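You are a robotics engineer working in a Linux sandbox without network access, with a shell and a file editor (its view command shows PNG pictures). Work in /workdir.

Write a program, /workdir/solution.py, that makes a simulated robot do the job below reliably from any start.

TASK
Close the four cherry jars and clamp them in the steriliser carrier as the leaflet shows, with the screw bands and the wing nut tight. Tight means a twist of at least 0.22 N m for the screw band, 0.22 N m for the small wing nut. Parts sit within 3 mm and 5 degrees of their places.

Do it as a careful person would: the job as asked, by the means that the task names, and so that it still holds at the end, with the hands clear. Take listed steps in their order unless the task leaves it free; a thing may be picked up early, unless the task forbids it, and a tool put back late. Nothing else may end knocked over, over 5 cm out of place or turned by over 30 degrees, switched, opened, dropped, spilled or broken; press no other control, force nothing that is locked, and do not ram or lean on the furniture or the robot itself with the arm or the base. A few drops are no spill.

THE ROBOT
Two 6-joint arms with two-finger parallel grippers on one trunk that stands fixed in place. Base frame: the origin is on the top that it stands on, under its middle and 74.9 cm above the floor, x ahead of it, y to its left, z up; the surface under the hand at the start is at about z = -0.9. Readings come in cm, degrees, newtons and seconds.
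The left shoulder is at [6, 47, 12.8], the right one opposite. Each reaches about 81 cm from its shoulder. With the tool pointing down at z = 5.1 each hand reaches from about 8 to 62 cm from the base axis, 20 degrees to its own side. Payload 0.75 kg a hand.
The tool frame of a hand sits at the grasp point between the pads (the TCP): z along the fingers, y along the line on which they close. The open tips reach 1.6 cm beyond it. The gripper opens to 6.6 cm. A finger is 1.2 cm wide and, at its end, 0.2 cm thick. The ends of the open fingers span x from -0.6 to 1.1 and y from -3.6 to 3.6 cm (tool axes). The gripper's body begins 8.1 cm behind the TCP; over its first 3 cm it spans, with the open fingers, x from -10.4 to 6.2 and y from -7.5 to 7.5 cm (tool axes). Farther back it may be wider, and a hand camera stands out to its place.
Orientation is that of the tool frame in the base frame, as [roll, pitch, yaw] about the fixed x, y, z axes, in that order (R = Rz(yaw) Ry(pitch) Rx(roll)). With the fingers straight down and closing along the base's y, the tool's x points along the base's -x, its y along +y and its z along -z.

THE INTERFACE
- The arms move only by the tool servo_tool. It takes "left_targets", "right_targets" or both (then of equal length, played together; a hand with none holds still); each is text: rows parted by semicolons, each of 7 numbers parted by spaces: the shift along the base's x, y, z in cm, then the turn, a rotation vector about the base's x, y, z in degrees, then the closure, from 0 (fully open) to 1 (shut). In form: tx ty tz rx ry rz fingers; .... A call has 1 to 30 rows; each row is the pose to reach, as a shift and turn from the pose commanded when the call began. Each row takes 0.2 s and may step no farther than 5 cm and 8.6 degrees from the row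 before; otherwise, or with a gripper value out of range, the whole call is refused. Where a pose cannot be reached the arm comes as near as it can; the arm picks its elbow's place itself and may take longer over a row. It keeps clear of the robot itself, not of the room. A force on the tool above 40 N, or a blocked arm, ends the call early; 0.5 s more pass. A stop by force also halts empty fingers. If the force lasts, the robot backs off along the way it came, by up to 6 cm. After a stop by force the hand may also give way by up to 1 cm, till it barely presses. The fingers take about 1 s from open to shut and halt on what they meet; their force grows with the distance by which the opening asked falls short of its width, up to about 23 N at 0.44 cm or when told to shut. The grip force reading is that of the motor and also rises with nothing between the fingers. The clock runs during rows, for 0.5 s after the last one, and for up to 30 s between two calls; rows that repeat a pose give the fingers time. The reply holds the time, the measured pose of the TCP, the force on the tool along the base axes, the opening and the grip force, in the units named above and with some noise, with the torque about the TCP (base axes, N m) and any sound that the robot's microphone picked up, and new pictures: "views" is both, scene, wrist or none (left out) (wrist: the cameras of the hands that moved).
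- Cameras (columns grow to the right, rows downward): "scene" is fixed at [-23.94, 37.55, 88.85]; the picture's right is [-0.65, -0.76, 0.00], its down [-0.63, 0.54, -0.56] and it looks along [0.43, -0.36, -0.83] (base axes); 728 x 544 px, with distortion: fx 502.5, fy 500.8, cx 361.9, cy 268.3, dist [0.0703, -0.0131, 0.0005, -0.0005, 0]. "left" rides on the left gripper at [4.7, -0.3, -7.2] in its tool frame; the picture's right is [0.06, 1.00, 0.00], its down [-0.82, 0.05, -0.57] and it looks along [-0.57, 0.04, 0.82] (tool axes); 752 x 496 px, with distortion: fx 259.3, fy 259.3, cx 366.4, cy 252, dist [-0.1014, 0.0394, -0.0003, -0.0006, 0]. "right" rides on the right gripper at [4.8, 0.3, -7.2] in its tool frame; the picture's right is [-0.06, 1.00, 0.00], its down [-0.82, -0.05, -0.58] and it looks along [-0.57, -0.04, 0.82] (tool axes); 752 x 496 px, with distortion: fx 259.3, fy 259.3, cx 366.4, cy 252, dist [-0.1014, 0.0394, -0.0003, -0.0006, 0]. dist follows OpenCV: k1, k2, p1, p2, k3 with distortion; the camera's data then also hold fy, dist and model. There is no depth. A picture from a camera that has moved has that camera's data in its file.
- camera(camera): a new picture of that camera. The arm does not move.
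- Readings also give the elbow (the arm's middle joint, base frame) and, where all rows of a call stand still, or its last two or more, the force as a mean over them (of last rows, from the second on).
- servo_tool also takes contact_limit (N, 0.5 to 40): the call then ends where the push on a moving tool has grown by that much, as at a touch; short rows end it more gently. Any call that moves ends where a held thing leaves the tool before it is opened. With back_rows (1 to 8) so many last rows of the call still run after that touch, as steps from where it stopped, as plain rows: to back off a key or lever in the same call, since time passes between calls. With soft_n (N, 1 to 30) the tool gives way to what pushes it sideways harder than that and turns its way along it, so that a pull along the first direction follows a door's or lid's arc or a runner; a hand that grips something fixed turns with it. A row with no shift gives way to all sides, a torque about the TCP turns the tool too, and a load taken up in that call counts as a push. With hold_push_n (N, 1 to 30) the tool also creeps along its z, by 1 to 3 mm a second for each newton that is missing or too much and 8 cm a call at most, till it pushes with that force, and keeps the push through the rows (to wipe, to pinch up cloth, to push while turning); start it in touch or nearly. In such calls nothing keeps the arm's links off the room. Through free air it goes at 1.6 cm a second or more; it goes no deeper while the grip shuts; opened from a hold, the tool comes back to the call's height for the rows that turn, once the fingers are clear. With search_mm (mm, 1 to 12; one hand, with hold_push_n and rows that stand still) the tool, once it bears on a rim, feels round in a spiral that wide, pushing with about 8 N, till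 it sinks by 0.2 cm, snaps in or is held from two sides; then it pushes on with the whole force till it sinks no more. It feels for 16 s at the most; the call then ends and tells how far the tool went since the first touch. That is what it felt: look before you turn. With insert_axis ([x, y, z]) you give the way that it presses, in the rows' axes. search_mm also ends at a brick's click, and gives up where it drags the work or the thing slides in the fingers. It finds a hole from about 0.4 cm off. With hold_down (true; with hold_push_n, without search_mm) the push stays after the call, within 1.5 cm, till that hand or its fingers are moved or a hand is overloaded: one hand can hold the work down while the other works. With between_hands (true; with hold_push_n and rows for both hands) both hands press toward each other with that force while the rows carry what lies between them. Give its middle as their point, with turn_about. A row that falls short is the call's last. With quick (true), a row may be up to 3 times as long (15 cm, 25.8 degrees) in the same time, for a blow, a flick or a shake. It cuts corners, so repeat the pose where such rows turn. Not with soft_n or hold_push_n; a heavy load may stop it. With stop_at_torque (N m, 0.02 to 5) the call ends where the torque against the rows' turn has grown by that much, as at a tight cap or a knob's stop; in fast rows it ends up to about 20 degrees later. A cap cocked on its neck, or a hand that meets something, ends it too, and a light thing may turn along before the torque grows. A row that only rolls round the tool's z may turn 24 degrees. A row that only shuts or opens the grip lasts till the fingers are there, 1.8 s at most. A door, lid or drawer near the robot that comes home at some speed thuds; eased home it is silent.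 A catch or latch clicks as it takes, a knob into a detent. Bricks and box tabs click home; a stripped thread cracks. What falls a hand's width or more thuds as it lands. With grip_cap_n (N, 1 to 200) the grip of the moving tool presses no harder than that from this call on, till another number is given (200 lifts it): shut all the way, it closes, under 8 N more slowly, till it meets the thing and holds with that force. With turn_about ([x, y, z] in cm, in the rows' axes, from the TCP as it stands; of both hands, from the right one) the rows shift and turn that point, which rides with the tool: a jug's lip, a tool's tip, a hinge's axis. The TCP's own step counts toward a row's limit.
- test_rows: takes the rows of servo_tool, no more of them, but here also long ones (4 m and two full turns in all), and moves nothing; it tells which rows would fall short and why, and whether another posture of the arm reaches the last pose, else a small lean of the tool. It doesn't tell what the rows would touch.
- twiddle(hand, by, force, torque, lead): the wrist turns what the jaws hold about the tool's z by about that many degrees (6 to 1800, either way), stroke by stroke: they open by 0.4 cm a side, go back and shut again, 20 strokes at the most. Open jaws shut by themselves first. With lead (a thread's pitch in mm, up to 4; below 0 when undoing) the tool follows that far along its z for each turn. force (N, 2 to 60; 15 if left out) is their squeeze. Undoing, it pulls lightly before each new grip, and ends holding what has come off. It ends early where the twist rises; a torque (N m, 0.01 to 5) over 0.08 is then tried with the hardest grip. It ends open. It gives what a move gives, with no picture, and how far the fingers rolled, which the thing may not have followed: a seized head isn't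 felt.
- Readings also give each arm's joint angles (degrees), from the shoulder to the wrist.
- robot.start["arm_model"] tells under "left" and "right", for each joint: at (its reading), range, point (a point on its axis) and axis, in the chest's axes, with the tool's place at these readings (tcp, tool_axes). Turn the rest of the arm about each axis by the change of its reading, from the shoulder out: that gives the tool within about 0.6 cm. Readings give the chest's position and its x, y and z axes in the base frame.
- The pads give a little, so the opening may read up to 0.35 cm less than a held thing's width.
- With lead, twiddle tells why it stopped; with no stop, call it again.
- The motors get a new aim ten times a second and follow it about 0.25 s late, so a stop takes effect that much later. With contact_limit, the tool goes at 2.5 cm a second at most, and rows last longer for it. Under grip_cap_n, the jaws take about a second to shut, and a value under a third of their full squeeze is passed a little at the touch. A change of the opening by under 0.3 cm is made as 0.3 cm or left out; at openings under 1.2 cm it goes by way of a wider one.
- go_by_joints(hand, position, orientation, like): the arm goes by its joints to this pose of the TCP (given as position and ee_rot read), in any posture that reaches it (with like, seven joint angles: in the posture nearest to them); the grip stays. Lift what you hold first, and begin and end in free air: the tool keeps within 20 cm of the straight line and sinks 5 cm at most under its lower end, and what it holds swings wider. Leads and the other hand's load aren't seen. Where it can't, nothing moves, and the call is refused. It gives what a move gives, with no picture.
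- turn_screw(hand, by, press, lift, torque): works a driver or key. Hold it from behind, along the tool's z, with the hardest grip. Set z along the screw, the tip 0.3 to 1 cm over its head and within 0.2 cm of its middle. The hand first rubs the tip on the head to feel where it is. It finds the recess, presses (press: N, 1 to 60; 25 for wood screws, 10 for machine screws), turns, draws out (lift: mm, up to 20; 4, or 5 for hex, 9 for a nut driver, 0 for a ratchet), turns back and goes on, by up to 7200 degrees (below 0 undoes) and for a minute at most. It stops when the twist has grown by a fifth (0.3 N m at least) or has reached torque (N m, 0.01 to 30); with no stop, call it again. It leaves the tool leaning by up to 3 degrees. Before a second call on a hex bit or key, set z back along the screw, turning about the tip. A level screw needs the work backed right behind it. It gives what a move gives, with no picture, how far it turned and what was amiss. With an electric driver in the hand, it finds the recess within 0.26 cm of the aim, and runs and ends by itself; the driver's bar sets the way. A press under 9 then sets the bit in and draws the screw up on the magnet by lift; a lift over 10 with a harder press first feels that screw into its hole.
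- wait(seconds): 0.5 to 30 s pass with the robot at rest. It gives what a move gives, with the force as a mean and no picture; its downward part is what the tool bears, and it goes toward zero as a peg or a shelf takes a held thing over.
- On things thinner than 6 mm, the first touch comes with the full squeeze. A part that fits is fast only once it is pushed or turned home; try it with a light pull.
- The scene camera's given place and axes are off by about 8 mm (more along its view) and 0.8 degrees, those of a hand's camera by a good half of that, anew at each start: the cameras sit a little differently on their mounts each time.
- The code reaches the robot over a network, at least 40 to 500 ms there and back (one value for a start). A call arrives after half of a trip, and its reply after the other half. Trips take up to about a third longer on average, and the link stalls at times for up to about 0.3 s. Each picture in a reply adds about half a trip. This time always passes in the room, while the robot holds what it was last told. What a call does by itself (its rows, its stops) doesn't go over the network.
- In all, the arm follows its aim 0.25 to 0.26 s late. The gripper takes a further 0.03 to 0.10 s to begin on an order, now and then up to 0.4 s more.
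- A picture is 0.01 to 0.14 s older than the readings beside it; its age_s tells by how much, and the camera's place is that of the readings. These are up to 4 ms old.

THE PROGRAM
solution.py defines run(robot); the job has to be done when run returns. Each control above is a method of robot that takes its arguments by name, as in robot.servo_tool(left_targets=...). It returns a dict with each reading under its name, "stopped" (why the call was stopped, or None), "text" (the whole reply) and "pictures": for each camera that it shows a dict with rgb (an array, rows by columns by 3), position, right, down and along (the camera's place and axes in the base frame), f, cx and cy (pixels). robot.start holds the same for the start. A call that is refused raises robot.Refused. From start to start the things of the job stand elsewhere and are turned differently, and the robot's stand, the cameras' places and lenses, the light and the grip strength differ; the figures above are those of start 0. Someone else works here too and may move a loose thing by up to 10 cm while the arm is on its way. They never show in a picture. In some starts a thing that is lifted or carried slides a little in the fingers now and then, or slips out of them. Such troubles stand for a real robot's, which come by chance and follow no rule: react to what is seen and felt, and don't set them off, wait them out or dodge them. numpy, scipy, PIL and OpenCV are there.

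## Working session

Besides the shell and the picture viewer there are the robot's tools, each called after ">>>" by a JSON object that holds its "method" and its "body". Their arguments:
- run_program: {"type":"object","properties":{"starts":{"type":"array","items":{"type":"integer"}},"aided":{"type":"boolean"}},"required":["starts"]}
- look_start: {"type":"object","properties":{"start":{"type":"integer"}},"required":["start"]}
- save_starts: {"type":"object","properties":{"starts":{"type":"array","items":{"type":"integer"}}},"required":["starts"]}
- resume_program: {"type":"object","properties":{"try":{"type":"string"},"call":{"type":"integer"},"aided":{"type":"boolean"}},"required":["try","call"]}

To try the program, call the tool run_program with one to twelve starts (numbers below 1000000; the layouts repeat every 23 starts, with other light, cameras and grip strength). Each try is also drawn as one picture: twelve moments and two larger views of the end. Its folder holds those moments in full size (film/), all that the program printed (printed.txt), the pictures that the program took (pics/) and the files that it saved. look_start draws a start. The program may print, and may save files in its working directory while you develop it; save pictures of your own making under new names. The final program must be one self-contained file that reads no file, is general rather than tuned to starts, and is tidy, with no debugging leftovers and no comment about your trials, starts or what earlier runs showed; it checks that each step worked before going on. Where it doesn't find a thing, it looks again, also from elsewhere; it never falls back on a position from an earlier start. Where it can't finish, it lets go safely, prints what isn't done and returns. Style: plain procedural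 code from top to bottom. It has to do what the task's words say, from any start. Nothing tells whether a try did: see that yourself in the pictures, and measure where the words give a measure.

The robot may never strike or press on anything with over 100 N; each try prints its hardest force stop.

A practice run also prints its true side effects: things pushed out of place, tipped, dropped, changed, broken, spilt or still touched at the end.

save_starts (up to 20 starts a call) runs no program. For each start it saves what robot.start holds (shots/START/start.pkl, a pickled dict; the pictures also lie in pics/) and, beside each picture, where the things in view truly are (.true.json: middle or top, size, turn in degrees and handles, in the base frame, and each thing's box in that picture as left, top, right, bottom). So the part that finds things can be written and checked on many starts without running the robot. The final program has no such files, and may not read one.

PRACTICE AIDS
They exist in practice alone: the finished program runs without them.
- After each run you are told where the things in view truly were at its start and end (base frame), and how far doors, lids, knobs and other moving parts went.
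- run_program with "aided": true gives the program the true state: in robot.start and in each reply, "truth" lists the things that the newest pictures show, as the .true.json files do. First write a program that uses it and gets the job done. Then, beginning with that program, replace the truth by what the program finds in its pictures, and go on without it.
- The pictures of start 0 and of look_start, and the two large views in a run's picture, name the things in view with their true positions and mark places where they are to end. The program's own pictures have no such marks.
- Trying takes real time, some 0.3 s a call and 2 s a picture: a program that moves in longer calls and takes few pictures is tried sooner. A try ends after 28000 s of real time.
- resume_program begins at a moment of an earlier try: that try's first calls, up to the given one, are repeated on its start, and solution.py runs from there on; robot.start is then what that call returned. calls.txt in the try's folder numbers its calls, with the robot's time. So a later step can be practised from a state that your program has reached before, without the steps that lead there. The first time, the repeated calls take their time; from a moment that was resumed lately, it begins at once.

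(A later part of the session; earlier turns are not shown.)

```bash
cd /workdir; ls; ls runs | tail -20; wc -l src/*.py; grep 'search_seats\|inspect' runs/041_start36/trace.txt | cut -c1-220 | tail -30
```

```text
__pycache__
dev
pics
runs
shots
solution.py
src
src_027
src_029
src_032
start0
v
034_start52
034_start53
034_start54
034_start55
034_start56
034_start57
034_start58
035_start48
036_start48
037_start48
038_start48
039_start48
040_start36
040_start39
040_start41
040_start48
041_start36
041_start39
041_start41
041_start48
  101 src/p1_geometry.py
  365 src/p2_vision.py
  241 src/p3_motion.py
  637 src/p4_task.py
 1344 total
1042 t1608   . l search_seats>screw_home>tighten 1 [33.24  5.98  8.93] tl [-0.1 -0.8] q5 36.1 F [0.5, -1.8, 16.7] Tz 0.44 w 5.71 32.9  
1043 t1609   . l search_seats>screw_home>tighten 1 [33.24  5.96  8.85] tl [-0.1 -0.8] q5 38.4 F [-1.5, 0.2, 15.8] Tz 0.42 w 5.71 33.1  
1044 t1610   . l search_seats>screw_home>let_go 1 [33.22  5.95  8.84] tl [-0.1 -0.8] q5 38.5 F [-1.0, 0.6, 4.0] Tz 0.02 w 5.71 32.8  
1045 t1611   . l search_seats>screw_home>let_go 2 [33.22  5.95  8.84] tl [-0.1 -0.8] q5 38.5 F [0.4, 0.6, -0.9] Tz 0.04 w 6.59 0.1  
1046 t1612   . l search_seats>screw_home>settle 2 [33.23  6.2   9.19] tl [-0.1 -0.1] q5 37.3 F [-0.9, 0.2, -3.3] Tz -0.05 w 6.59 0.0  
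1096 t1701   . l search_seats>travel 13 [29.47  1.58 18.23] tl [-0.1 -0.2] q5 20.2 F [-4.0, 7.2, -2.9] Tz -0.06 w 6.59 0.1  
1097 t1702   . l search_seats>inspect>look 1 [29.47  1.58 18.23] tl [-0.1 -0.2] q5 20.2 F [-2.9, 8.2, -3.4] Tz -0.01 w 6.59 0.1  
1097 t1702  fit search_seats>inspect>find_assembly carrier [29.41  1.53 -0.94] yaw 5 d [-0.01 -0.04  0.06  0.14 -0.05  0.06] share 0.60 TRUE [29.0, 2.0] -0.8 yaw -84.0 tilt 0
1097 t1702  fit search_seats>inspect cross [29.4   1.6   8.45] yaw -130 d [-0.    0.1   0.08 -1.21  0.19 -0.2 ] share 0.65 TRUE [29.0, 2.1] 8.5 yaw -130.0 tilt 0
1098 t1703   . l search_seats>look 1 [29.47  1.58 18.23] tl [-0.1 -0.2] q5 20.2 F [-4.1, 8.3, -3.2] Tz -0.06 w 6.59 0.1  
1098 t1703  fit search_seats>close_in>close_in cross [29.39  1.6   8.44] yaw -130 d [-0.01 -0.03  0.05 -0.    0.01 -0.04] share 0.66 TRUE [29.0, 2.1] 8.5 yaw -130.0 tilt 0
1099 t1704   . l search_seats>close_in>close_in 2 [29.65  1.34 15.78] tl [ 0.3 -0.8] q5 20.2 F [0.9, -1.7, 2.6] Tz 0.06 w 6.59 0.0  
1100 t1705  fit search_seats>close_in>close_in cross [29.39  1.61  8.41] yaw -130 d [-0.    0.01 -0.03  0.02  0.   -0.3 ] share 0.67 TRUE [29.0, 2.1] 8.5 yaw -130.0 tilt 0
1104 t1710  fit search_seats>close_in>close_in cross [29.44  1.63  8.39] yaw -131 d [ 0.05  0.03 -0.02  0.08  0.03 -0.23] share 0.72 TRUE [29.0, 2.1] 8.5 yaw -130.0 tilt 0
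1109 t1717   . l search_seats>travel 3 [29.17  1.59 15.17] tl [-0.4  1.5] q5 20.1 F [0.1, -0.6, -5.9] Tz -0.07 w 2.35 33.1  
1114 t1724   . l search_seats>insert>dab 10 [29.47  1.22 14.5 ] tl [0.2 0.7] q5 20.2 F [0.4, -0.3, -0.3] Tz -0.03 w 2.35 33.0  
1115 t1726   . l search_seats>insert>lower 5 [29.46  1.21 13.7 ] tl [0.1 0.9] q5 20.1 F [0.3, 0.7, 0.9] Tz -0.03 w 2.35 33.1  
1116 t1728   . l search_seats>insert>lower 5 [29.48  1.23 13.39] tl [0.3 0.6] q5 20.0 F [0.8, -2.6, 10.6] Tz 0.0 w 2.35 33.0  
1117 t1730   . l search_seats>insert>lower 6 [29.48  1.23 13.39] tl [0.4 0.4] q5 20.0 F [0.8, -1.9, 12.3] Tz -0.02 w 2.35 33.3  
1118 t1731   . l search_seats>insert>lower 4 [29.48  1.22 13.4 ] tl [0.3 0.6] q5 20.0 F [-2.3, 6.1, 7.6] Tz 0.07 w 2.35 32.8  
1120 t1735   . l search_seats>insert>dab 8 [29.44  1.26 12.84] tl [0.1 0.8] q5 19.8 F [1.7, -1.4, 1.0] Tz -0.03 w 2.35 33.0  
1121 t1736   . l search_seats>insert>lower 5 [29.44  1.27 11.93] tl [0.2 0.8] q5 19.9 F [0.6, -0.6, -0.1] Tz -0.02 w 2.35 33.6  
1122 t1738   . l search_seats>insert>lower 3 [29.45  1.24 11.72] tl [0.1 0.8] q5 19.9 F [1.7, -5.7, 8.0] Tz -0.01 w 2.35 33.1  
1123 t1739   . l search_seats>insert>lower 4 [29.46  1.24 11.73] tl [0.1 0.9] q5 19.9 F [-2.3, 5.1, 8.4] Tz -0.01 w 2.35 33.0  
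1125 t1742   . l search_seats>let_go 1 [29.44  1.24 11.72] tl [0. 1.] q5 19.9 F [-1.4, 2.6, -1.5] Tz 0.01 w 2.35 32.5  
1126 t1744   . l search_seats>let_go 2 [29.43  1.27 11.72] tl [-0.1  1.1] q5 19.9 F [-0.9, 2.5, -1.5] Tz -0.03 w 6.59 0.0  
1127 t1745   . l search_seats>rise 5 [29.5   1.14 15.28] tl [0.1 0.8] q5 20.1 F [0.0, 0.0, -3.2] Tz 0.05 w 6.59 0.1  
1128 t1746   . l search_seats>inspect>look 1 [29.5   1.14 15.28] tl [0.1 0.8] q5 20.1 F [-0.1, 0.0, -2.1] Tz 0.0 w 6.59 0.1  
1128 t1746  fit search_seats>inspect>find_assembly carrier [29.38  1.54 -0.92] yaw 5 d [-0.06 -0.04  0.08  0.11 -0.06 -0.2 ] share 0.55 TRUE [29.0, 2.0] -0.8 yaw -84.0 tilt 0
1128 t1746  fit search_seats>inspect cross [29.45  1.49  8.37] yaw -130 d [ 0.07 -0.07 -0.01 -0.63  0.39  0.03] share 0.71 TRUE [29.1, 1.9] 8.5 yaw -129.0 tilt 0
```

```bash
cd /workdir; cat src/p4_task.py
```

```text
# ---------------------------------------------------------------- looking round

# Where the left hand looks from (x, y, z, heading) and at (x, y); the right hand mirrors it.
LOOKOUTS = [(20, 6, 30, -70, 21, 0), (10, 22, 30, -70, 8, 18), (25, 22, 30, -50, 26, 20),
            (36, 12, 28, -40, 46, 4), (42, 30, 30, -30, 48, 28), (28, 42, 30, -60, 28, 42)]
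# Views of the carrier: distance toward the shoulder, sideways and up, and the hand's roll.
CARRIER_VIEWS = [(3, 0, 18, 0), (7, -6, 18, -70), (4, 0, 17, -140), (18, 10, 16, -10), (6, 7, 22, 70), (10, 0, 20, 140)]
TABLE_CORNERS = (-12, -55), (84, 60)
LEAST_SCORE = {"jar": 0.3, "stopper": 0.55, "band": 0.5, "cross": 0.45, "nut": 0.3, "leaflet": 0.3}


def scan(cell, arm):
    """Pictures of an arm's side of the table; each round turns the hand another way."""
    make_room(cell, arm)
    side, views = SIDE[arm["hand"]], []
    for x, y, z, heading, at_x, at_y in LOOKOUTS:
        heading += (0, 60, -40)[cell["rounds"] % 3]
        travel(cell, arm, tool_pose((x, y * side, z), heading * side, np.array([at_x - x, (at_y - y) * side, -z])))
        views.append(look(arm))
    return views


def circle_carrier(cell, arm, centre):
    side, views = SIDE[arm["hand"]], []
    outward = bearing(centre - SHOULDER[arm["hand"]])
    for back, aside, up, roll in CARRIER_VIEWS:
        for farther in range(20):
            offset = direction(outward) * -(back + farther) + direction(outward + 90) * aside * side + Z * up
            goal = tool_pose(centre + offset, outward + roll * side, -offset)
            if reachable(arm, goal):
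                travel(cell, arm, goal)
                views.append(dict(look(arm), aimed=True))
                break
    return views


def list_parts(cell, views):
    """Note the loose parts that the views show, clear of the robot, the carrier and the leaflet."""
    cell["loose"] = []
    for kind in ("leaflet", "stopper", "cross", "jar", "band", "nut"):
        posts = posts_of(cell)
        wanted = len(SEATS.get(kind, [None])) - sum(part["kind"] == kind for part in cell["placed"])
        found = [{"kind": kind, "pose": pose} for score, pose in spot(kind, views, *TABLE_CORNERS, cell["table"])
                 if score > LEAST_SCORE[kind] and (norm(posts[:, :2] - pose[:2, 3], axis=1) - posts[:, 2]).min() > 0.5
                 and sum(name == kind and norm(place - pose[:3, 3]) < 3 for name, place in cell["mistaken"]) < 2]
        cell["loose"] += found[:wanted]
    cell["rounds"] += 1


def survey(cell):
    """Look over the whole table anew."""
    views = [view for arm in cell["arms"] for view in scan(cell, arm)]
    if not cell["placed"]:
        for _, pose in spot("carrier", views, *TABLE_CORNERS, cell["table"])[:1]:
            cell["carrier"] = pose
    list_parts(cell, views)


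def get_bearings(cell):
    """Find the carrier, calibrate both arms on it and find the parts."""
    for _ in range(3):
        views, carrier = [], None
        for arm in cell["arms"]:
            seen = scan(cell, arm)
            note_wood(arm, seen)
            found = [entry for view in seen for entry in spot("carrier", [view], (0, -40), (60, 40), cell["table"])[:1]]
            if found:
                carrier = max(found, key=lambda entry: entry[0])[1]
                views += seen + circle_carrier(cell, arm, carrier[:3, 3])
        carrier = None if carrier is None else calibrate(cell["arms"], views, carrier)
        if carrier is not None:
            cell.update(carrier=carrier, table=carrier[2, 3])
            list_parts(cell, views)
            return
        cell["rounds"] += 1
    raise RuntimeError("the carrier was not found")


def find_assembly(cell, view, others=()):
    """The carrier's pose as this view shows it, or None."""
    pose, share, _ = fit(view, assembly(cell), [0.3, 0.3, 0.05, 0.1, 0.1, 2], others)
    if share < 0.4:
        return None
    cell["carrier"] = frame((*pose[:2, 3], cell["table"]), Z * bearing(pose[:, 0]))
    return pose


# ---------------------------------------------------------------- planning grips

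# Where the parts end, in the carrier's frame; a band and the nut on the start of their thread.
SEATS = {"jar": [frame((x, y, 0.8)) for x, y in WELLS], "stopper": [frame((x, y, 7.4)) for x, y in WELLS],
         "band": [frame((x, y, 7.6)) for x, y in WELLS], "cross": [frame(Z * 9.3, Z * 45)], "nut": [frame(Z * 12.2)]}
# How each is held: the height and width of the pinch and its place along the tool's x, the turns of the
# hand to the part and the turn after which the grip repeats; how far the part can slide in the fingers,
# how deep it goes into its seat, and how much of that may be left when it is let go.
GRIPS = {
    "jar": {"height": 4.9, "widths": [5.5], "forward": 0.25, "twists": [0], "period": 15,
            "slide": 2.7, "depth": 1.6, "left": 0.35},
    "stopper": {"height": 1.1, "widths": [4.8], "forward": 0.25, "twists": [0], "period": 15,
                "slide": 1.5, "depth": 0.6, "left": 0.25},
    "band": {"height": 1.15, "widths": [5.65], "forward": 0.25, "twists": [0], "period": 15,
             "slide": 1.5, "depth": 1.0, "left": 0.3},
    "cross": {"height": 1.35, "widths": [2.3], "forward": 0.25, "twists": [45, 20, 70], "period": 90,
              "slide": 1.5, "depth": 3.2, "left": 0.6},
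    "nut": {"height": 1.15, "widths": [1.6, 5.3], "forward": 0.15, "twists": [-22, 22, 0, 90], "period": 180,
            "slide": 1.5, "depth": 0.3, "left": 0.3},
}
LEANS = (0, 8, -8, 16, 24, -16, 32, -24, 40)
HOVER = 3.2
AWKWARD = 1.0
MEETING_POINT = (25, 0, 46)


def grip_of(kind, lean, twist, forward):
    """The tool's pose in the frame of the part that it holds."""
    height = GRIPS[kind]["height"] + 0.004 * abs(lean) * (kind == "stopper")
    return frame(Z * height, Z * twist) @ frame(rotation=Y * (180 - lean)) @ frame((-forward, 0, -1.0))


def best_turn(arm, pose, grip, period, rise, posts, roll=0):
    """Of the part's like turns, the one with the most room for the hand, as (merit, pose)."""
    best = (-np.inf, pose)
    for yaw in range(0, 360, period):
        turned = moved(pose, turn=Z * yaw)
        tool = turned @ grip
        if reachable(arm, moved(tool, Z * rise)) and reachable(arm, tool):
            room, joints = clearance(tool, posts), joints_for(arm, tool)
            merit = min(room, 1.5) - 0.002 * abs(joints[5] - roll) - 0.003 * max(42 - joints[2], 0) ** 2
            if room > 0.3 and merit > best[0]:
                best = (merit, turned)
    return best


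def plan_route(cell, part, pose, target, seated=True):
    """The best way for one hand to take a part from a pose to a target; its merit is -inf if there is none."""
    kind, spec = part["kind"], GRIPS[part["kind"]]
    screwed_at_once = seated and kind == "nut"
    rest = dict(cell, loose=[other for other in cell["loose"] if other is not part])
    around_part, around_target = posts_of(rest, pose[:3, 3]), posts_of(rest, target[:3, 3])
    best = {"merit": -np.inf}
    for lean in [0] if screwed_at_once else LEANS:
        for rank, twist in enumerate(spec["twists"]):
            for arm in cell["arms"]:
                way = (kind, arm["hand"], lean, twist)
                cost = 0.04 * abs(lean) + 0.2 * rank
                cost += 0.5 * sum(old == way and norm(place - pose[:3, 3]) < 2 for old, place in cell["tried"])
                if best["merit"] >= 3 - cost:
                    continue
                grip = grip_of(kind, lean, twist, spec["forward"])
                taking, start = best_turn(arm, pose, grip, spec["period"], HOVER, around_part)
                giving, end = best_turn(arm, target, grip, 90 if seated and kind == "cross" else 15,
                                        spec["depth"] + 1, around_target, -90 * screwed_at_once)
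                if taking + giving - cost > best["merit"]:
                    best = {"merit": taking + giving - cost, "way": way, "arm": arm, "part": part, "grip": grip,
                            "from": start, "to": end}
    return best


def free_places(cell, part):
    """Places on the table where there is room for the part."""
    posts = posts_of(dict(cell, loose=[other for other in cell["loose"] if other is not part]))
    size = max(np.hypot(x, y) + radius for x, y, _, radius, _, _ in SHAPES[part["kind"]]["solids"])
    places = [np.array([x, y, cell["table"]]) for x in range(10, 50, 2) for y in range(-30, 31, 2)]
    return [place for place in places if (norm(posts[:, :2] - place[:2], axis=1) - posts[:, 2]).min() > size + 1.5]


def plan_relay(cell, part, target, merit):
    """A route to the free place from which the part goes on best, and with over that merit, or None."""
    places = sorted(free_places(cell, part), key=lambda place: max(norm(place - shoulder) for shoulder in SHOULDER.values()))
    best = None
    for place in places[:60]:
        route = plan_route(cell, part, part["pose"], frame(place), seated=False)
        if route["merit"] > -np.inf and (onward := plan_route(cell, part, route["to"], target)["merit"]) > merit:
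            best, merit = route, onward
        if merit > 2:
            break
    return best


def plan_righting(cell, pose):
    """A route that takes a jar from its side, at that pose, to a free place upright, or None."""
    part, best = {"kind": "jar", "pose": pose}, {"merit": -np.inf}
    posts = np.vstack([posts_of(cell), (0, 0, 1e3, cell["table"] + 0.5)])
    for arm in cell["arms"]:
        places = sorted(free_places(cell, part), key=lambda place: abs(norm(place - SHOULDER[arm["hand"]]) - 36))
        for lean in (-45, 45, -35, 35, -55, 55, -65):
            grip = grip_of("jar", lean, 180 * (lean < 0), GRIPS["jar"]["forward"])
            taking, start = best_turn(arm, pose, grip, 360, HOVER, posts)
            for place in places[:12] if taking > -np.inf else []:
                giving, end = best_turn(arm, frame(place), grip, 15, HOVER, posts)
                merit = taking + giving - 0.02 * abs(abs(lean) - 45)
                if merit > best["merit"]:
                    best = {"merit": merit, "way": ("jar", arm["hand"], lean), "arm": arm, "part": part, "grip": grip,
                            "from": start, "to": end}
    return best if "arm" in best else None


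# ---------------------------------------------------------------- picking and placing

def grasp(arm, kind):
    """Shut the fingers on a part; open them again if their width isn't the part's."""
    shut(arm)
    if all(abs(reading(arm, "grip_width") - width) > 0.45 for width in GRIPS[kind]["widths"]):
        let_go(arm)
    return holds(arm)


def holds(arm):
    return arm["closure"] == 1 and reading(arm, "grip_width") > 0.25


def tilt(pose):
    return np.degrees(np.arccos(min(pose[2, 2], 1)))


def level(pose):
    return frame(pose[:3, 3], Z * bearing(pose[:, 0]))


def rise(arm, height):
    here = tool_of(arm)
    move_freely(arm, upright_path(arm, here, here[2, 3], here[2, 3] + height)[1:], pace=1.5)


def close_in(arm, kind, pose, grip, view, others):
    """Bring the open fingers round a part that the view shows, and shut them on it."""
    for height in (HOVER, 0, None):
        pose, share, _ = fit(view, [{"kind": kind, "pose": pose}], [0.5, 0.5, 0.1, 0.1, 0.1, 6], others, search=20)
        if share < 0.33:
            return False
        goal = moved((level(pose) if tilt(pose) < 45 else pose) @ grip, Z * (height or 0))
        if height:
            move_freely(arm, upright_path(arm, goal, max(tool_of(arm)[2, 3], goal[2, 3]), goal[2, 3]), pace=3)
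        elif norm(goal[:2, 3] - tool_of(arm)[:2, 3]) > 0.2:
            settle(arm, moved(goal, Z * (tool_of(arm)[2, 3] - goal[2, 3])), upright=0.5)
        if not height and not settle(arm, goal, sideways=0.12):
            return False
        if height is not None:
            view = look(arm)
    return grasp(arm, kind)


def lookout_over(cell, arm, tool):
    """A pose well above a grip, and back along the fingers where there is room, so that the part shows."""
    poses = [moved(tool, 13 * tool[:3, 2] / tool[2, 2] * (share, share, 1)) for share in (1, 0.5, 0)]
    return next((pose for pose in poses if reachable(arm, pose) and clearance(pose, posts_of(cell)) > 0.8), poses[-1])


def recognise(cell, view, kind, pose):
    """The pose of the part that a close view shows near the noted one, or None. A jar may lie on its side."""
    place = np.r_[apply(pose, 2.9 * Z)[:2], cell["table"]]
    if kind != "jar":
        found = [seen for score, seen in spot(kind, [view], place - 14, place + 14, cell["table"])
                 if score > LEAST_SCORE[kind] and norm(seen[:3, 3] - place) < 3]
        return nearest_turn(found[0], pose, GRIPS[kind]["period"]) if found else None
    as_noted = [moved(pose, (x, y, 0)) for x in (-1.4, 0, 1.4) for y in (-1.4, 0, 1.4)]
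    on_its_side = [frame(place, Z * yaw) @ frame((-2.9, 0, 2.8), Y * 90) for yaw in range(0, 360, 15)]
    for guesses in (as_noted, on_its_side):
        seen, share = best_fit(view, kind, guesses, [0.7, 0.7, 0.1, 0.1, 0.1, 10], cell["loose"], search=18)
        if share > 0.57:
            return seen
    return None


def pick(cell, route):
    """Take a loose part off the table. Returns whether the hand holds it as the route has it."""
    arm, part, pose = route["arm"], route["part"], route["from"]
    kind, place = part["kind"], pose[:3, 3]
    cell["loose"] = [other for other in cell["loose"] if other is not part]
    cell["tried"].append((route["way"], place))
    make_room(cell, arm)
    if not travel(cell, arm, lookout_over(cell, arm, pose @ route["grip"])):
        return False
    view = look(arm)
    seen = recognise(cell, view, kind, pose)
    if seen is None:
        cell["mistaken"].append((kind, place))
        return False
    if tilt(seen) > tilt(pose) + 45:
        if righting := plan_righting(cell, seen):
            relay(cell, righting)
        return False
    if close_in(arm, kind, seen, route["grip"], view, cell["loose"]):
        rise(arm, 2)
        if kind not in ("stopper", "band") or not upside_down(look(arm), kind, tool_of(arm) @ inv(route["grip"])):
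            return True
        turn_over(cell, route)
    set_down(cell, arm, kind, route["grip"], pose)
    return False


def in_hand(arm, kind, grip, view):
    """The held part as the view shows it, also where it has slid or swung in the fingers, or None."""
    tool = tool_of(arm)
    guesses = [moved(tool @ inv(grip), -Z * slide) for slide in np.arange(0, GRIPS[kind]["slide"], 0.4)]
    guesses += [tool @ frame(Z, Y * swing) @ frame(-Z) @ inv(grip) for swing in (-30, -18, -8, 8, 18, 30)]
    pose, share = best_fit(view, kind, guesses, [0.2, 0.1, 0.2, 0.5, 1.5, 3], favour=0.13, search=20, axes=tool[:3, :3])
    return {"kind": kind, "pose": pose} if share > 0.4 and holds(arm) else None


def miss_of(arm, goal, foot):
    return apply(tool_of(arm), foot) - apply(goal, foot)


def dab(arm, goal, foot, depth, hang, offsets):
    """Dab the held part on its seat, at each of the offsets in turn. Returns whether it went in."""
< truncated lines 309-336 >
...t_down(cell, arm, kind, grip, pose):
    """Stand the part on the table if the hand still holds it, and let go. Returns whether it stands there."""
    if holds(arm):
        travel(cell, arm, moved(pose @ grip, Z * (GRIPS[kind]["slide"] + 0.5)), grip[2, 3])
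    arrived = holds(arm)
    if arrived:
        if kind == "jar" and (held := in_hand(arm, kind, grip, look(arm))):
            grip = inv(held["pose"]) @ tool_of(arm)
        settle(arm, moved(pose @ grip, Z * 0.6), sideways=0.3, upright=0.3)
        lower(arm, pose @ grip, inv(grip)[:3, 3])
        cell["loose"].append({"kind": kind, "pose": pose})
    let_go(arm)
    return arrived


def relay(cell, route):
    """Take a part to another place on the table. Returns whether it stands there."""
    return pick(cell, route) and set_down(cell, route["arm"], route["part"]["kind"], route["grip"], route["to"])


def take_over(cell, arm, kind, pose, grip):
    """Reach from the side for a part that the other hand holds out, and shut the fingers on it."""
    travel(cell, arm, pose @ frame(Z * 9) @ grip)
    for distance in (5, 2.5, 0, None):
        pose, share, _ = fit(look(arm), [{"kind": kind, "pose": pose}], [0.7, 0.7, 0.7, 1, 1, 1], search=30)
        if share < 0.4 or not settle(arm, pose @ frame(Z * (distance or 0)) @ grip, sideways=0.3, upright=0.2):
            return False
    return grasp(arm, kind)


def turn_over(cell, route):
    """Pass a part that lay upside down to the other hand, which stands it on the table upright."""
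    giver, kind, posts = route["arm"], route["part"]["kind"], posts_of(cell)
    taker = next(arm for arm in cell["arms"] if arm is not giver)
    grip = grip_of(kind, 0, 90, GRIPS[kind]["forward"])
    _, pose = best_turn(giver, frame(MEETING_POINT, -X * 90 * SIDE[giver["hand"]]), route["grip"], 15, 0, posts)
    if not (travel(cell, giver, pose @ route["grip"], route["grip"][2, 3]) and holds(giver)):
        return
    _, pose = best_turn(taker, turned_over(kind, tool_of(giver) @ inv(route["grip"])), grip, 180, 0, posts)
    free, holder = (giver, taker) if take_over(cell, taker, kind, pose, grip) else (taker, giver)
    let_go(free)
    move_freely(free, [joints_for(free, tool_of(free) @ frame(-Z * back)) for back in (2, 4, 6, 8)])
    park(cell, free)
    park(cell, holder)
    grip = grip if holder is taker else route["grip"]
    places = sorted(free_places(cell, route["part"]), key=lambda place: abs(norm(place - SHOULDER[holder["hand"]]) - 36))
    _, pose = max((best_turn(holder, frame(place), grip, 15, HOVER, posts) for place in places[:20]), key=lambda pair: pair[0])
    set_down(cell, holder, kind, grip, pose)


def look_at_held(cell, arm, kind, grip):
    """The poses of the held part and of the carrier as a new picture shows them, or None."""
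    view = look(arm)
    held = in_hand(arm, kind, grip, view)
    carrier = find_assembly(cell, view, [held]) if held else None
    return None if carrier is None or tilt(held["pose"]) > 15 else (held["pose"], carrier)


def insert(cell, arm, kind, grip, seat):
    """Put the held part, which hovers over its seat, into it. Returns whether it is felt and seen to be in."""
    depth, dabs = GRIPS[kind]["depth"], np.arange(24)
    spiral = direction(137.5 * dabs) * 0.035 * np.sqrt(np.maximum(dabs - 2, 0))[:, None]
    for offsets in np.split(spiral, 8):
        if not (seen := look_at_held(cell, arm, kind, grip)):
            return False
        pose, carrier = seen
        grip, target = inv(pose) @ tool_of(arm), carrier @ seat
        goal, foot = (target if kind == "cross" else nearest_turn(target, pose, 1)) @ grip, inv(grip)[:3, 3]
        # A stopper hangs a little short of home, as the fingertips meet the jar's rim first.
        hang = max(depth - apply(grip, FINGER[:2])[:, 2].min(), 0) * (kind == "stopper")
        # The nut sinks so little that the rod's top has to be felt first.
        if kind == "nut":
            offsets = np.vstack([0.5 * X, offsets])
        if dab(arm, goal, foot, depth, hang, offsets) and holds(arm):
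            gap = lower(arm, moved(goal, Z * hang), foot)
            # The cross may catch on the step below the rod's thread.
            if kind == "cross" and 1 < gap < 2 and dab(arm, goal, foot, gap, 0, spiral[:12]):
                gap = lower(arm, goal, foot)
            if gap < GRIPS[kind]["left"] and (seen := look_at_held(cell, arm, kind, grip)):
                if sits_on(kind, inv(seen[1]) @ seen[0], seat):
                    return True
            rise(arm, depth + 1.2 - miss_of(arm, goal, foot)[2])
    return False


def inspect(cell, arm, kind, seat, least_share=0.4):
    """Where the part on that seat is, in the carrier's frame, or None."""
    for attempt in range(3):
        if attempt:
            rise(arm, 2)
        view = look(arm)
        carrier = find_assembly(cell, view, [{"kind": kind, "pose": cell["carrier"] @ seat}])
        if carrier is not None:
            guesses = [carrier @ seat @ frame(rotation=Z * yaw) for yaw in (range(0, 180, 10) if kind == "nut" else [0])]
            pose, share = best_fit(view, kind, guesses, [0.2, 0.2, 0.2, 1, 1, 5], assembly(cell))
            if share > least_share:
                return nearest_turn(inv(carrier) @ pose, seat, 180)
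    return None


def sits_on(kind, seen, seat):
    miss = difference(seen, seat)
    return norm(miss[:2]) < 0.45 and abs(miss[2]) < 0.5 and norm(miss[3:5]) < 5 and (kind != "cross" or abs(miss[5]) < 3.5)


# ---------------------------------------------------------------- screwing

# The turn of one stroke, the height of the part's foot when home, the push (N) while it runs down
# and at most while it is tightened, and the twist (N m) to aim for.
THREADS = {"band": {"stroke": 110, "home": 7.0, "push": (7, 22), "twist": 0.34},
           "nut": {"stroke": 180, "home": 11.5, "push": (4, 7), "twist": 0.4}}
SNUG, TIGHT = 0.1, 0.26


def plan_strokes(cell, kind, pose):
    """The arm and the part's turn with which a stroke has the most room."""
    grip, posts, best = grip_of(kind, 0, GRIPS[kind]["twists"][0], 0), posts_of(cell, pose[:3, 3]), (-np.inf, None, None)
    sweep = np.linspace(0, 110, 8)
    for arm in cell["arms"]:
        for yaw in range(0, 360, 5 if kind == "band" else 180):
            start = pose @ frame(rotation=Z * yaw)
            roll = joints_for(arm, start @ grip)[5]
            if reachable(arm, moved(start @ grip, Z * 0.5)) and roll + sweep[-1] < HIGHEST[5]:
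                room = min(clearance(start @ frame(-0.5 * Z, -Z * turn) @ grip, posts) for turn in sweep)
                merit = min(room, 1.5) - 0.001 * abs(roll + sweep[4]) - 0.02 * norm(tool_of(arm)[:3, 3] - pose[:3, 3])
                merit -= 0.1 * max(42 - joints_for(arm, start @ grip)[2], 0)
                if merit > best[0]:
                    best = (merit, arm, start)
    return best[1], best[2], grip


def turn_by(arm, angle):
    """Roll the tool on clockwise. Returns the torque that it meets then, its own friction included."""
    head_for(arm, arm["aim"] + min(angle, HIGHEST[5] - arm["aim"][5]) * ROLL)
    return reading(arm, "wrist_torque")[2]


def run_down(arm, thread, steps, friction):
    """Turn by a stroke with a light push, in so many steps. Returns whether the part came snug."""
    head_for(arm, pressing(arm, thread["push"][0]))
    for _ in range(steps):
        if turn_by(arm, thread["stroke"] / steps) > friction + SNUG:
            if np.mean([turn_by(arm, 2) for _ in range(3)]) > friction + SNUG:
                return True
    return False


def tighten(arm, thread, friction):
    """Twist on by small steps, bearing down ever harder so that what is below can't turn along.

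    Returns the highest twist that three steps in a row have shown.
    """
    twists, best, height = [0, 0], 0, tool_of(arm)[2, 3]
    for step, aim in enumerate(np.linspace(*(pressing(arm, push) for push in thread["push"]), 20)):
        head_for(arm, aim + 2.5 * step * ROLL)
        twists.append(reading(arm, "wrist_torque")[2] - friction)
        best = max(best, np.mean(twists[-3:]))
        if best > thread["twist"] or tool_of(arm)[2, 3] < height - 0.4 or (step > 8 and best < SNUG) or arm["halted"]:
            break
    return best


def screw_home(cell, kind, seat):
    """Run a band or the nut down its thread by strokes and tighten it."""
    thread, frictions, twists, snug = THREADS[kind], [0.07], [], False
    arm, pose, grip = plan_strokes(cell, kind, cell["carrier"] @ level(seat))
    if arm is None:
        raise RuntimeError(f"no hand can turn the {kind}")
    make_room(cell, arm)
    over = moved(pose @ grip, Z * HOVER)
    if norm(tool_of(arm)[:3, 3] - over[:3, 3]) > 3:
        travel(cell, arm, over)
    move_freely(arm, [within_reach(arm, over)])
    settle(arm, true_tool(arm, within_reach(arm, moved(pose @ grip, Z * 1.7))), Z * 1.6, upright=0.3)
    seat = inv(cell["carrier"]) @ pose
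    for _ in range(30):
        settle(arm, cell["carrier"] @ seat @ grip, sideways=0.2, upright=0.3)
        seen = inspect(cell, arm, kind, seat)
        if seen is None or not sits_on(kind, seen, seat):
            raise RuntimeError(f"the {kind} has come off its thread")
        seat = level(seen)
        settle(arm, cell["carrier"] @ seat @ grip @ frame(-X * (0.25 if snug else 0.1)), sideways=0.07)
        if not grasp(arm, kind):
            continue
        start, gap = arm["joints"][5], seat[2, 3] - thread["home"]
        if snug:
            twists.append(tighten(arm, thread, np.median(frictions)))
            snug = twists[-1] > SNUG
        else:
            snug = run_down(arm, thread, 7 if gap < 0.3 else 1, np.median(frictions))
        turned = arm["joints"][5] - start
        seat = seat @ frame(rotation=-Z * turned)
        let_go(arm)
        settle(arm, cell["carrier"] @ seat @ grip, sideways=0.15, upright=0.3)
        if twists and gap < 0.35 and max(twists) > max(thread["twist"] - 0.02 * (len(twists) - 1), TIGHT):
            print(f"A {kind} is tight at {max(twists):.2f} N m.")
            return
        back = turned if kind == "band" else 180 * round((arm["joints"][5] + 70) / 180)
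        if back:
            seat = seat @ frame(rotation=Z * back)
            move_freely(arm, [arm["joints"] - back * ROLL])
            frictions.append(-reading(arm, "wrist_torque")[2])
    raise RuntimeError(f"the {kind} does not come tight")


# ---------------------------------------------------------------- the job

def empty_seats(cell, kind):
    taken = [part["seat"][:2, 3] for part in cell["placed"] if part["kind"] == kind]
    return [seat for seat in SEATS[kind] if all(norm(seat[:2, 3] - place) > 2 for place in taken)]


def choose_route(cell, kind, seats):
    """The part and seat to join next, so that the rest stay as easy as may be."""
    parts = [part for part in cell["loose"] if part["kind"] == kind]
    routes = [[plan_route(cell, part, part["pose"], cell["carrier"] @ seat) for seat in seats] for part in parts]
    merits = np.maximum([[route["merit"] for route in row] for row in routes], -10)
    row, column = max(zip(*linear_sum_assignment(-merits)), key=lambda pair: merits[pair])
    return parts[row], column, routes[row][column]


def install(cell, route):
    """Carry the held part to its seat, fasten it and note it as placed. Returns whether that worked."""
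    arm, grip, kind = route["arm"], route["grip"], route["part"]["kind"]
    seat, above = inv(cell["carrier"]) @ route["to"], GRIPS[kind]["depth"] + GRIPS[kind]["slide"]
    arrived = travel(cell, arm, moved(route["to"] @ grip, Z * above), grip[2, 3])
    for tries_left in (2, 1, 0):
        if not (arrived and insert(cell, arm, kind, grip, seat)):
            set_down(cell, arm, kind, grip, route["from"])
            return False
        if kind == "nut":
            start = arm["joints"][5]
            turn_by(arm, THREADS[kind]["stroke"])
            seat = seat @ frame(rotation=Z * (start - arm["joints"][5]))
        let_go(arm)
        rise(arm, HOVER)
        seen = inspect(cell, arm, kind, seat)
        if seen is None:
            return False
        if sits_on(kind, seen, seat):
            break
        if not (tries_left and close_in(arm, kind, cell["carrier"] @ seen, grip, look(arm), assembly(cell))):
            raise RuntimeError(f"a {kind} sits askew")
        rise(arm, above)
    if kind in THREADS:
        screw_home(cell, kind, seen)
        seat[2, 3] = THREADS[kind]["home"]
    cell["placed"].append({"kind": kind, "seat": seat})
    return True


def search_seats(cell, kind):
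    """Look whether a part that isn't on the table has fallen onto a seat; if so, take it up and install it."""
    for seat in empty_seats(cell, kind):
        route = plan_route(cell, {"kind": kind}, cell["carrier"] @ seat, cell["carrier"] @ seat)
        if route["merit"] == -np.inf:
            continue
        arm, grip = route["arm"], route["grip"]
        make_room(cell, arm)
        travel(cell, arm, moved(route["to"] @ grip, Z * (HOVER + GRIPS[kind]["depth"])))
        seen = inspect(cell, arm, kind, inv(cell["carrier"]) @ route["to"], least_share=0.63)
        if seen is not None and close_in(arm, kind, cell["carrier"] @ seen, grip, look(arm), assembly(cell)):
            install(cell, route)


def fit_all(cell, kind):
    """Put every part of one kind in its place."""
    setbacks = 0
    while seats := empty_seats(cell, kind):
        if setbacks > 6:
            raise RuntimeError(f"a {kind} could not be put in its place")
        if any(part["kind"] == kind for part in cell["loose"]):
            part, index, route = choose_route(cell, kind, seats)
            target = cell["carrier"] @ seats[index]
            if route["merit"] < AWKWARD and (detour := plan_relay(cell, part, target, route["merit"] + 0.7)):
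                if relay(cell, detour):
                    setbacks += 0.5
                    continue
            elif route["merit"] > -np.inf and pick(cell, route) and install(cell, route):
                setbacks = 0
                continue
        setbacks += 1
        print(f"A {kind} is missing or would not go in; looking over the table again.")
        survey(cell)
        if sum(part["kind"] == kind for part in cell["loose"]) < len(seats):
            search_seats(cell, kind)


def run(robot):
    cell = {"arms": [new_arm(robot, hand) for hand in ("right", "left")], "table": -0.5,
            "loose": [], "placed": [], "mistaken": [], "tried": [], "rounds": 0}
    try:
        get_bearings(cell)
        for kind in SEATS:
            fit_all(cell, kind)
        print("Done: the jars are closed and clamped.")
    except (RuntimeError, robot.Refused) as error:
        missing = [f"{len(empty_seats(cell, kind))} x {kind}" for kind in SEATS if empty_seats(cell, kind)]
        print(f"Not done, as {error}. Still to be fitted:", ", ".join(missing))
    for arm in cell["arms"]:
        let_go(arm)
        park(cell, arm)
```

```bash
cd /workdir; for s in 36 39 48; do echo == $s; grep -n 'nut' runs/041_start$s/trace.txt | cut -c1-200 | tail -14; tail -15 runs/041_start$s/printed.txt | cut -c1-200; done; cat dev/x_seat.py
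```

```text
== 36
1601:1151 t1787  fit insert>look_at_held>in_hand nut [29.44  1.57 11.18] yaw 49 d [ 0.01  0.   -0.03 -0.25  0.43  0.24] share 0.86 TRUE [29.0, 2.0] 11.4 yaw 50.0 tilt 0
1631:1178 t1831 PARTS cpu 7.3 [('leaflet', 59.2, 14.2), ('nut', 5.6, -36.8)]
1632:1178 t1831 ROUTE nut [  5.6 -36.8] merit -inf cpu 0.3
1657:1202 t1900 PARTS cpu 7.0 [('leaflet', 59.2, 14.2), ('nut', 16.6, -48.8)]
1658:1202 t1900 ROUTE nut [ 16.6 -48.8] merit -inf cpu 0.3
1683:1226 t1968 PARTS cpu 6.5 [('leaflet', 59.2, 14.2), ('nut', 17.0, 44.8)]
1684:1226 t1968 ROUTE nut [17.  44.8] merit -inf cpu 0.2
1709:1250 t2035 PARTS cpu 7.2 [('leaflet', 59.2, 14.0), ('nut', 4.8, -37.2)]
1710:1250 t2035 ROUTE nut [  4.8 -37.2] merit -inf cpu 0.3
1735:1274 t2104 PARTS cpu 7.1 [('leaflet', 59.2, 14.2), ('nut', 16.6, -49.2)]
1736:1274 t2104 ROUTE nut [ 16.6 -49.2] merit -inf cpu 0.3
1761:1298 t2172 PARTS cpu 7.6 [('leaflet', 59.2, 14.2), ('nut', 16.6, -44.8)]
1762:1298 t2172 ROUTE nut [ 16.6 -44.8] merit -inf cpu 0.3
1787:1322 t2239 PARTS cpu 6.7 [('leaflet', 59.2, 14.2), ('nut', -5.0, -16.4)]
A band is tight at 0.36 N m.
A band is missing or would not go in; looking over the table again.
A band is tight at 0.34 N m.
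A band is tight at 0.37 N m.
A band is missing or would not go in; looking over the table again.
A band is tight at 0.35 N m.
A cross is missing or would not go in; looking over the table again.
A nut is missing or would not go in; looking over the table again.
A nut is missing or would not go in; looking over the table again.
A nut is missing or would not go in; looking over the table again.
A nut is missing or would not go in; looking over the table again.
A nut is missing or would not go in; looking over the table again.
A nut is missing or would not go in; looking over the table again.
A nut is missing or would not go in; looking over the table again.
Not done, as a nut could not be put in its place. Still to be fitted: 1 x nut
== 39
1854:1352 t2031  fit insert>look_at_held>in_hand nut [28.8  -3.2  11.51] yaw 69 d [ 0.01  0.02 -0.04 -0.3   0.23  0.06] share 0.89 TRUE [28.3, -3.2] 11.8 yaw -110.0 tilt 0
1884:1379 t2074 PARTS cpu 6.7 [('leaflet', 63.4, 4.2), ('nut', 16.4, -48.2)]
1885:1379 t2074 ROUTE nut [ 16.4 -48.2] merit -inf cpu 0.3
1910:1403 t2139 PARTS cpu 7.0 [('leaflet', 63.4, 4.4), ('nut', 17.4, 47.8)]
1911:1403 t2139 ROUTE nut [17.4 47.8] merit -inf cpu 0.3
1936:1427 t2205 PARTS cpu 7.5 [('leaflet', 63.4, 4.0), ('nut', 5.8, -36.0)]
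1937:1427 t2205 ROUTE nut [  5.8 -36. ] merit -inf cpu 0.3
1962:1451 t2273 PARTS cpu 7.4 [('leaflet', 63.4, 4.2), ('nut', 17.4, 46.8)]
1963:1451 t2273 ROUTE nut [17.4 46.8] merit -inf cpu 0.3
1988:1475 t2339 PARTS cpu 7.0 [('leaflet', 63.4, 4.4), ('nut', 16.4, -45.8)]
1989:1475 t2339 ROUTE nut [ 16.4 -45.8] merit -inf cpu 0.3
2014:1499 t2405 PARTS cpu 6.7 [('leaflet', 63.4, 4.0), ('nut', 4.4, -36.2)]
2015:1499 t2405 ROUTE nut [  4.4 -36.2] merit -inf cpu 0.2
2040:1523 t2473 PARTS cpu 7.5 [('leaflet', 63.4, 4.2), ('nut', 17.4, 49.8)]
A band is missing or would not go in; looking over the table again.
A band is tight at 0.36 N m.
A band is tight at 0.34 N m.
A band is missing or would not go in; looking over the table again.
A band is missing or would not go in; looking over the table again.
A band is tight at 0.34 N m.
A cross is missing or would not go in; looking over the table again.
A nut is missing or would not go in; looking over the table again.
A nut is missing or would not go in; looking over the table again.
A nut is missing or would not go in; looking over the table again.
A nut is missing or would not go in; looking over the table again.
A nut is missing or would not go in; looking over the table again.
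A nut is missing or would not go in; looking over the table again.
A nut is missing or would not go in; looking over the table again.
Not done, as a nut could not be put in its place. Still to be fitted: 1 x nut
== 48
1613:1172 t1711  fit insert>look_at_held>in_hand nut [30.86  5.16 11.16] yaw 49 d [ 0.   -0.02  0.01 -0.17  0.29  0.25] share 0.86 TRUE [30.9, 5.1] 11.4 yaw -131.0 tilt 0
1643:1199 t1753 PARTS cpu 7.2 [('leaflet', 65.6, 17.2), ('nut', 16.2, 52.6)]
1644:1199 t1753 ROUTE nut [16.2 52.6] merit -inf cpu 0.2
1669:1223 t1818 PARTS cpu 7.1 [('leaflet', 65.6, 17.4), ('nut', 16.6, 44.0)]
1670:1223 t1818 ROUTE nut [16.6 44. ] merit -inf cpu 0.1
1695:1247 t1882 PARTS cpu 6.7 [('leaflet', 65.6, 17.4), ('nut', -6.4, -17.8)]
1696:1247 t1882 ROUTE nut [ -6.4 -17.8] merit -inf cpu 0.1
1724:1273 t1934 PARTS cpu 6.6 [('leaflet', 65.6, 17.2), ('nut', 16.4, -48.4)]
1725:1273 t1934 ROUTE nut [ 16.4 -48.4] merit -inf cpu 0.1
1750:1297 t1998 PARTS cpu 7.2 [('leaflet', 65.6, 17.4), ('nut', 16.6, 43.8)]
1751:1297 t1998 ROUTE nut [16.6 43.8] merit -inf cpu 0.1
1776:1321 t2063 PARTS cpu 6.8 [('leaflet', 65.6, 17.4), ('nut', -5.6, -10.0)]
1777:1321 t2063 ROUTE nut [ -5.6 -10. ] merit -inf cpu 0.2
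1805:1347 t2120 PARTS cpu 7.6 [('leaflet', 65.6, 17.0), ('nut', 16.4, -48.0)]
A band is missing or would not go in; looking over the table again.
A band is tight at 0.34 N m.
A band is tight at 0.35 N m.
A band is missing or would not go in; looking over the table again.
A band is tight at 0.34 N m.
The left arm halted: stopped in row 5 (left hand): the held thing left the tool; the commanded pose is now the measured one
A cross is missing or would not go in; looking over the table again.
A nut is missing or would not go in; looking over the table again.
A nut is missing or would not go in; looking over the table again.
A nut is missing or would not go in; looking over the table again.
A nut is missing or would not go in; looking over the table again.
A nut is missing or would not go in; looking over the table again.
A nut is missing or would not go in; looking over the table again.
A nut is missing or would not go in; looking over the table again.
Not done, as a nut could not be put in its place. Still to be fitted: 1 x nut
real_install, real_close_in = install, close_in
GRIPS["jar"]["widths"] = [5.5, 4.9]
def once(key):
    if key in DEV: return False
    DEV[key] = 1; say("!! STAGE", key); return True
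def count(kind): return sum(p["kind"] == kind for p in DEV["cell"]["placed"])
def close_in(arm, kind, pose, grip, view, others):
    if kind == "jar" and count(kind) in (0, 2) and once("neck%d" % count(kind)): grip = moved(grip, Z * 2.1)
    return real_close_in(arm, kind, pose, grip, view, others)
def install(cell, route):
    arm, grip, kind = route["arm"], route["grip"], route["part"]["kind"]
    if count(kind) == min(1, len(SEATS[kind]) - 1) and once("forget" + kind):
        travel(cell, arm, moved(route["to"] @ grip, Z * (GRIPS[kind]["depth"] + 1.5)), grip[2, 3])
        insert(cell, arm, kind, grip, inv(cell["carrier"]) @ route["to"]); let_go(arm); return False
    if count(kind) == 3 and kind != "jar" and once("drop" + kind):
        travel(cell, arm, moved(route["to"] @ grip, Z * (GRIPS[kind]["depth"] + 1.5)), grip[2, 3])
        let_go(arm); return False
    return real_install(cell, route)
```

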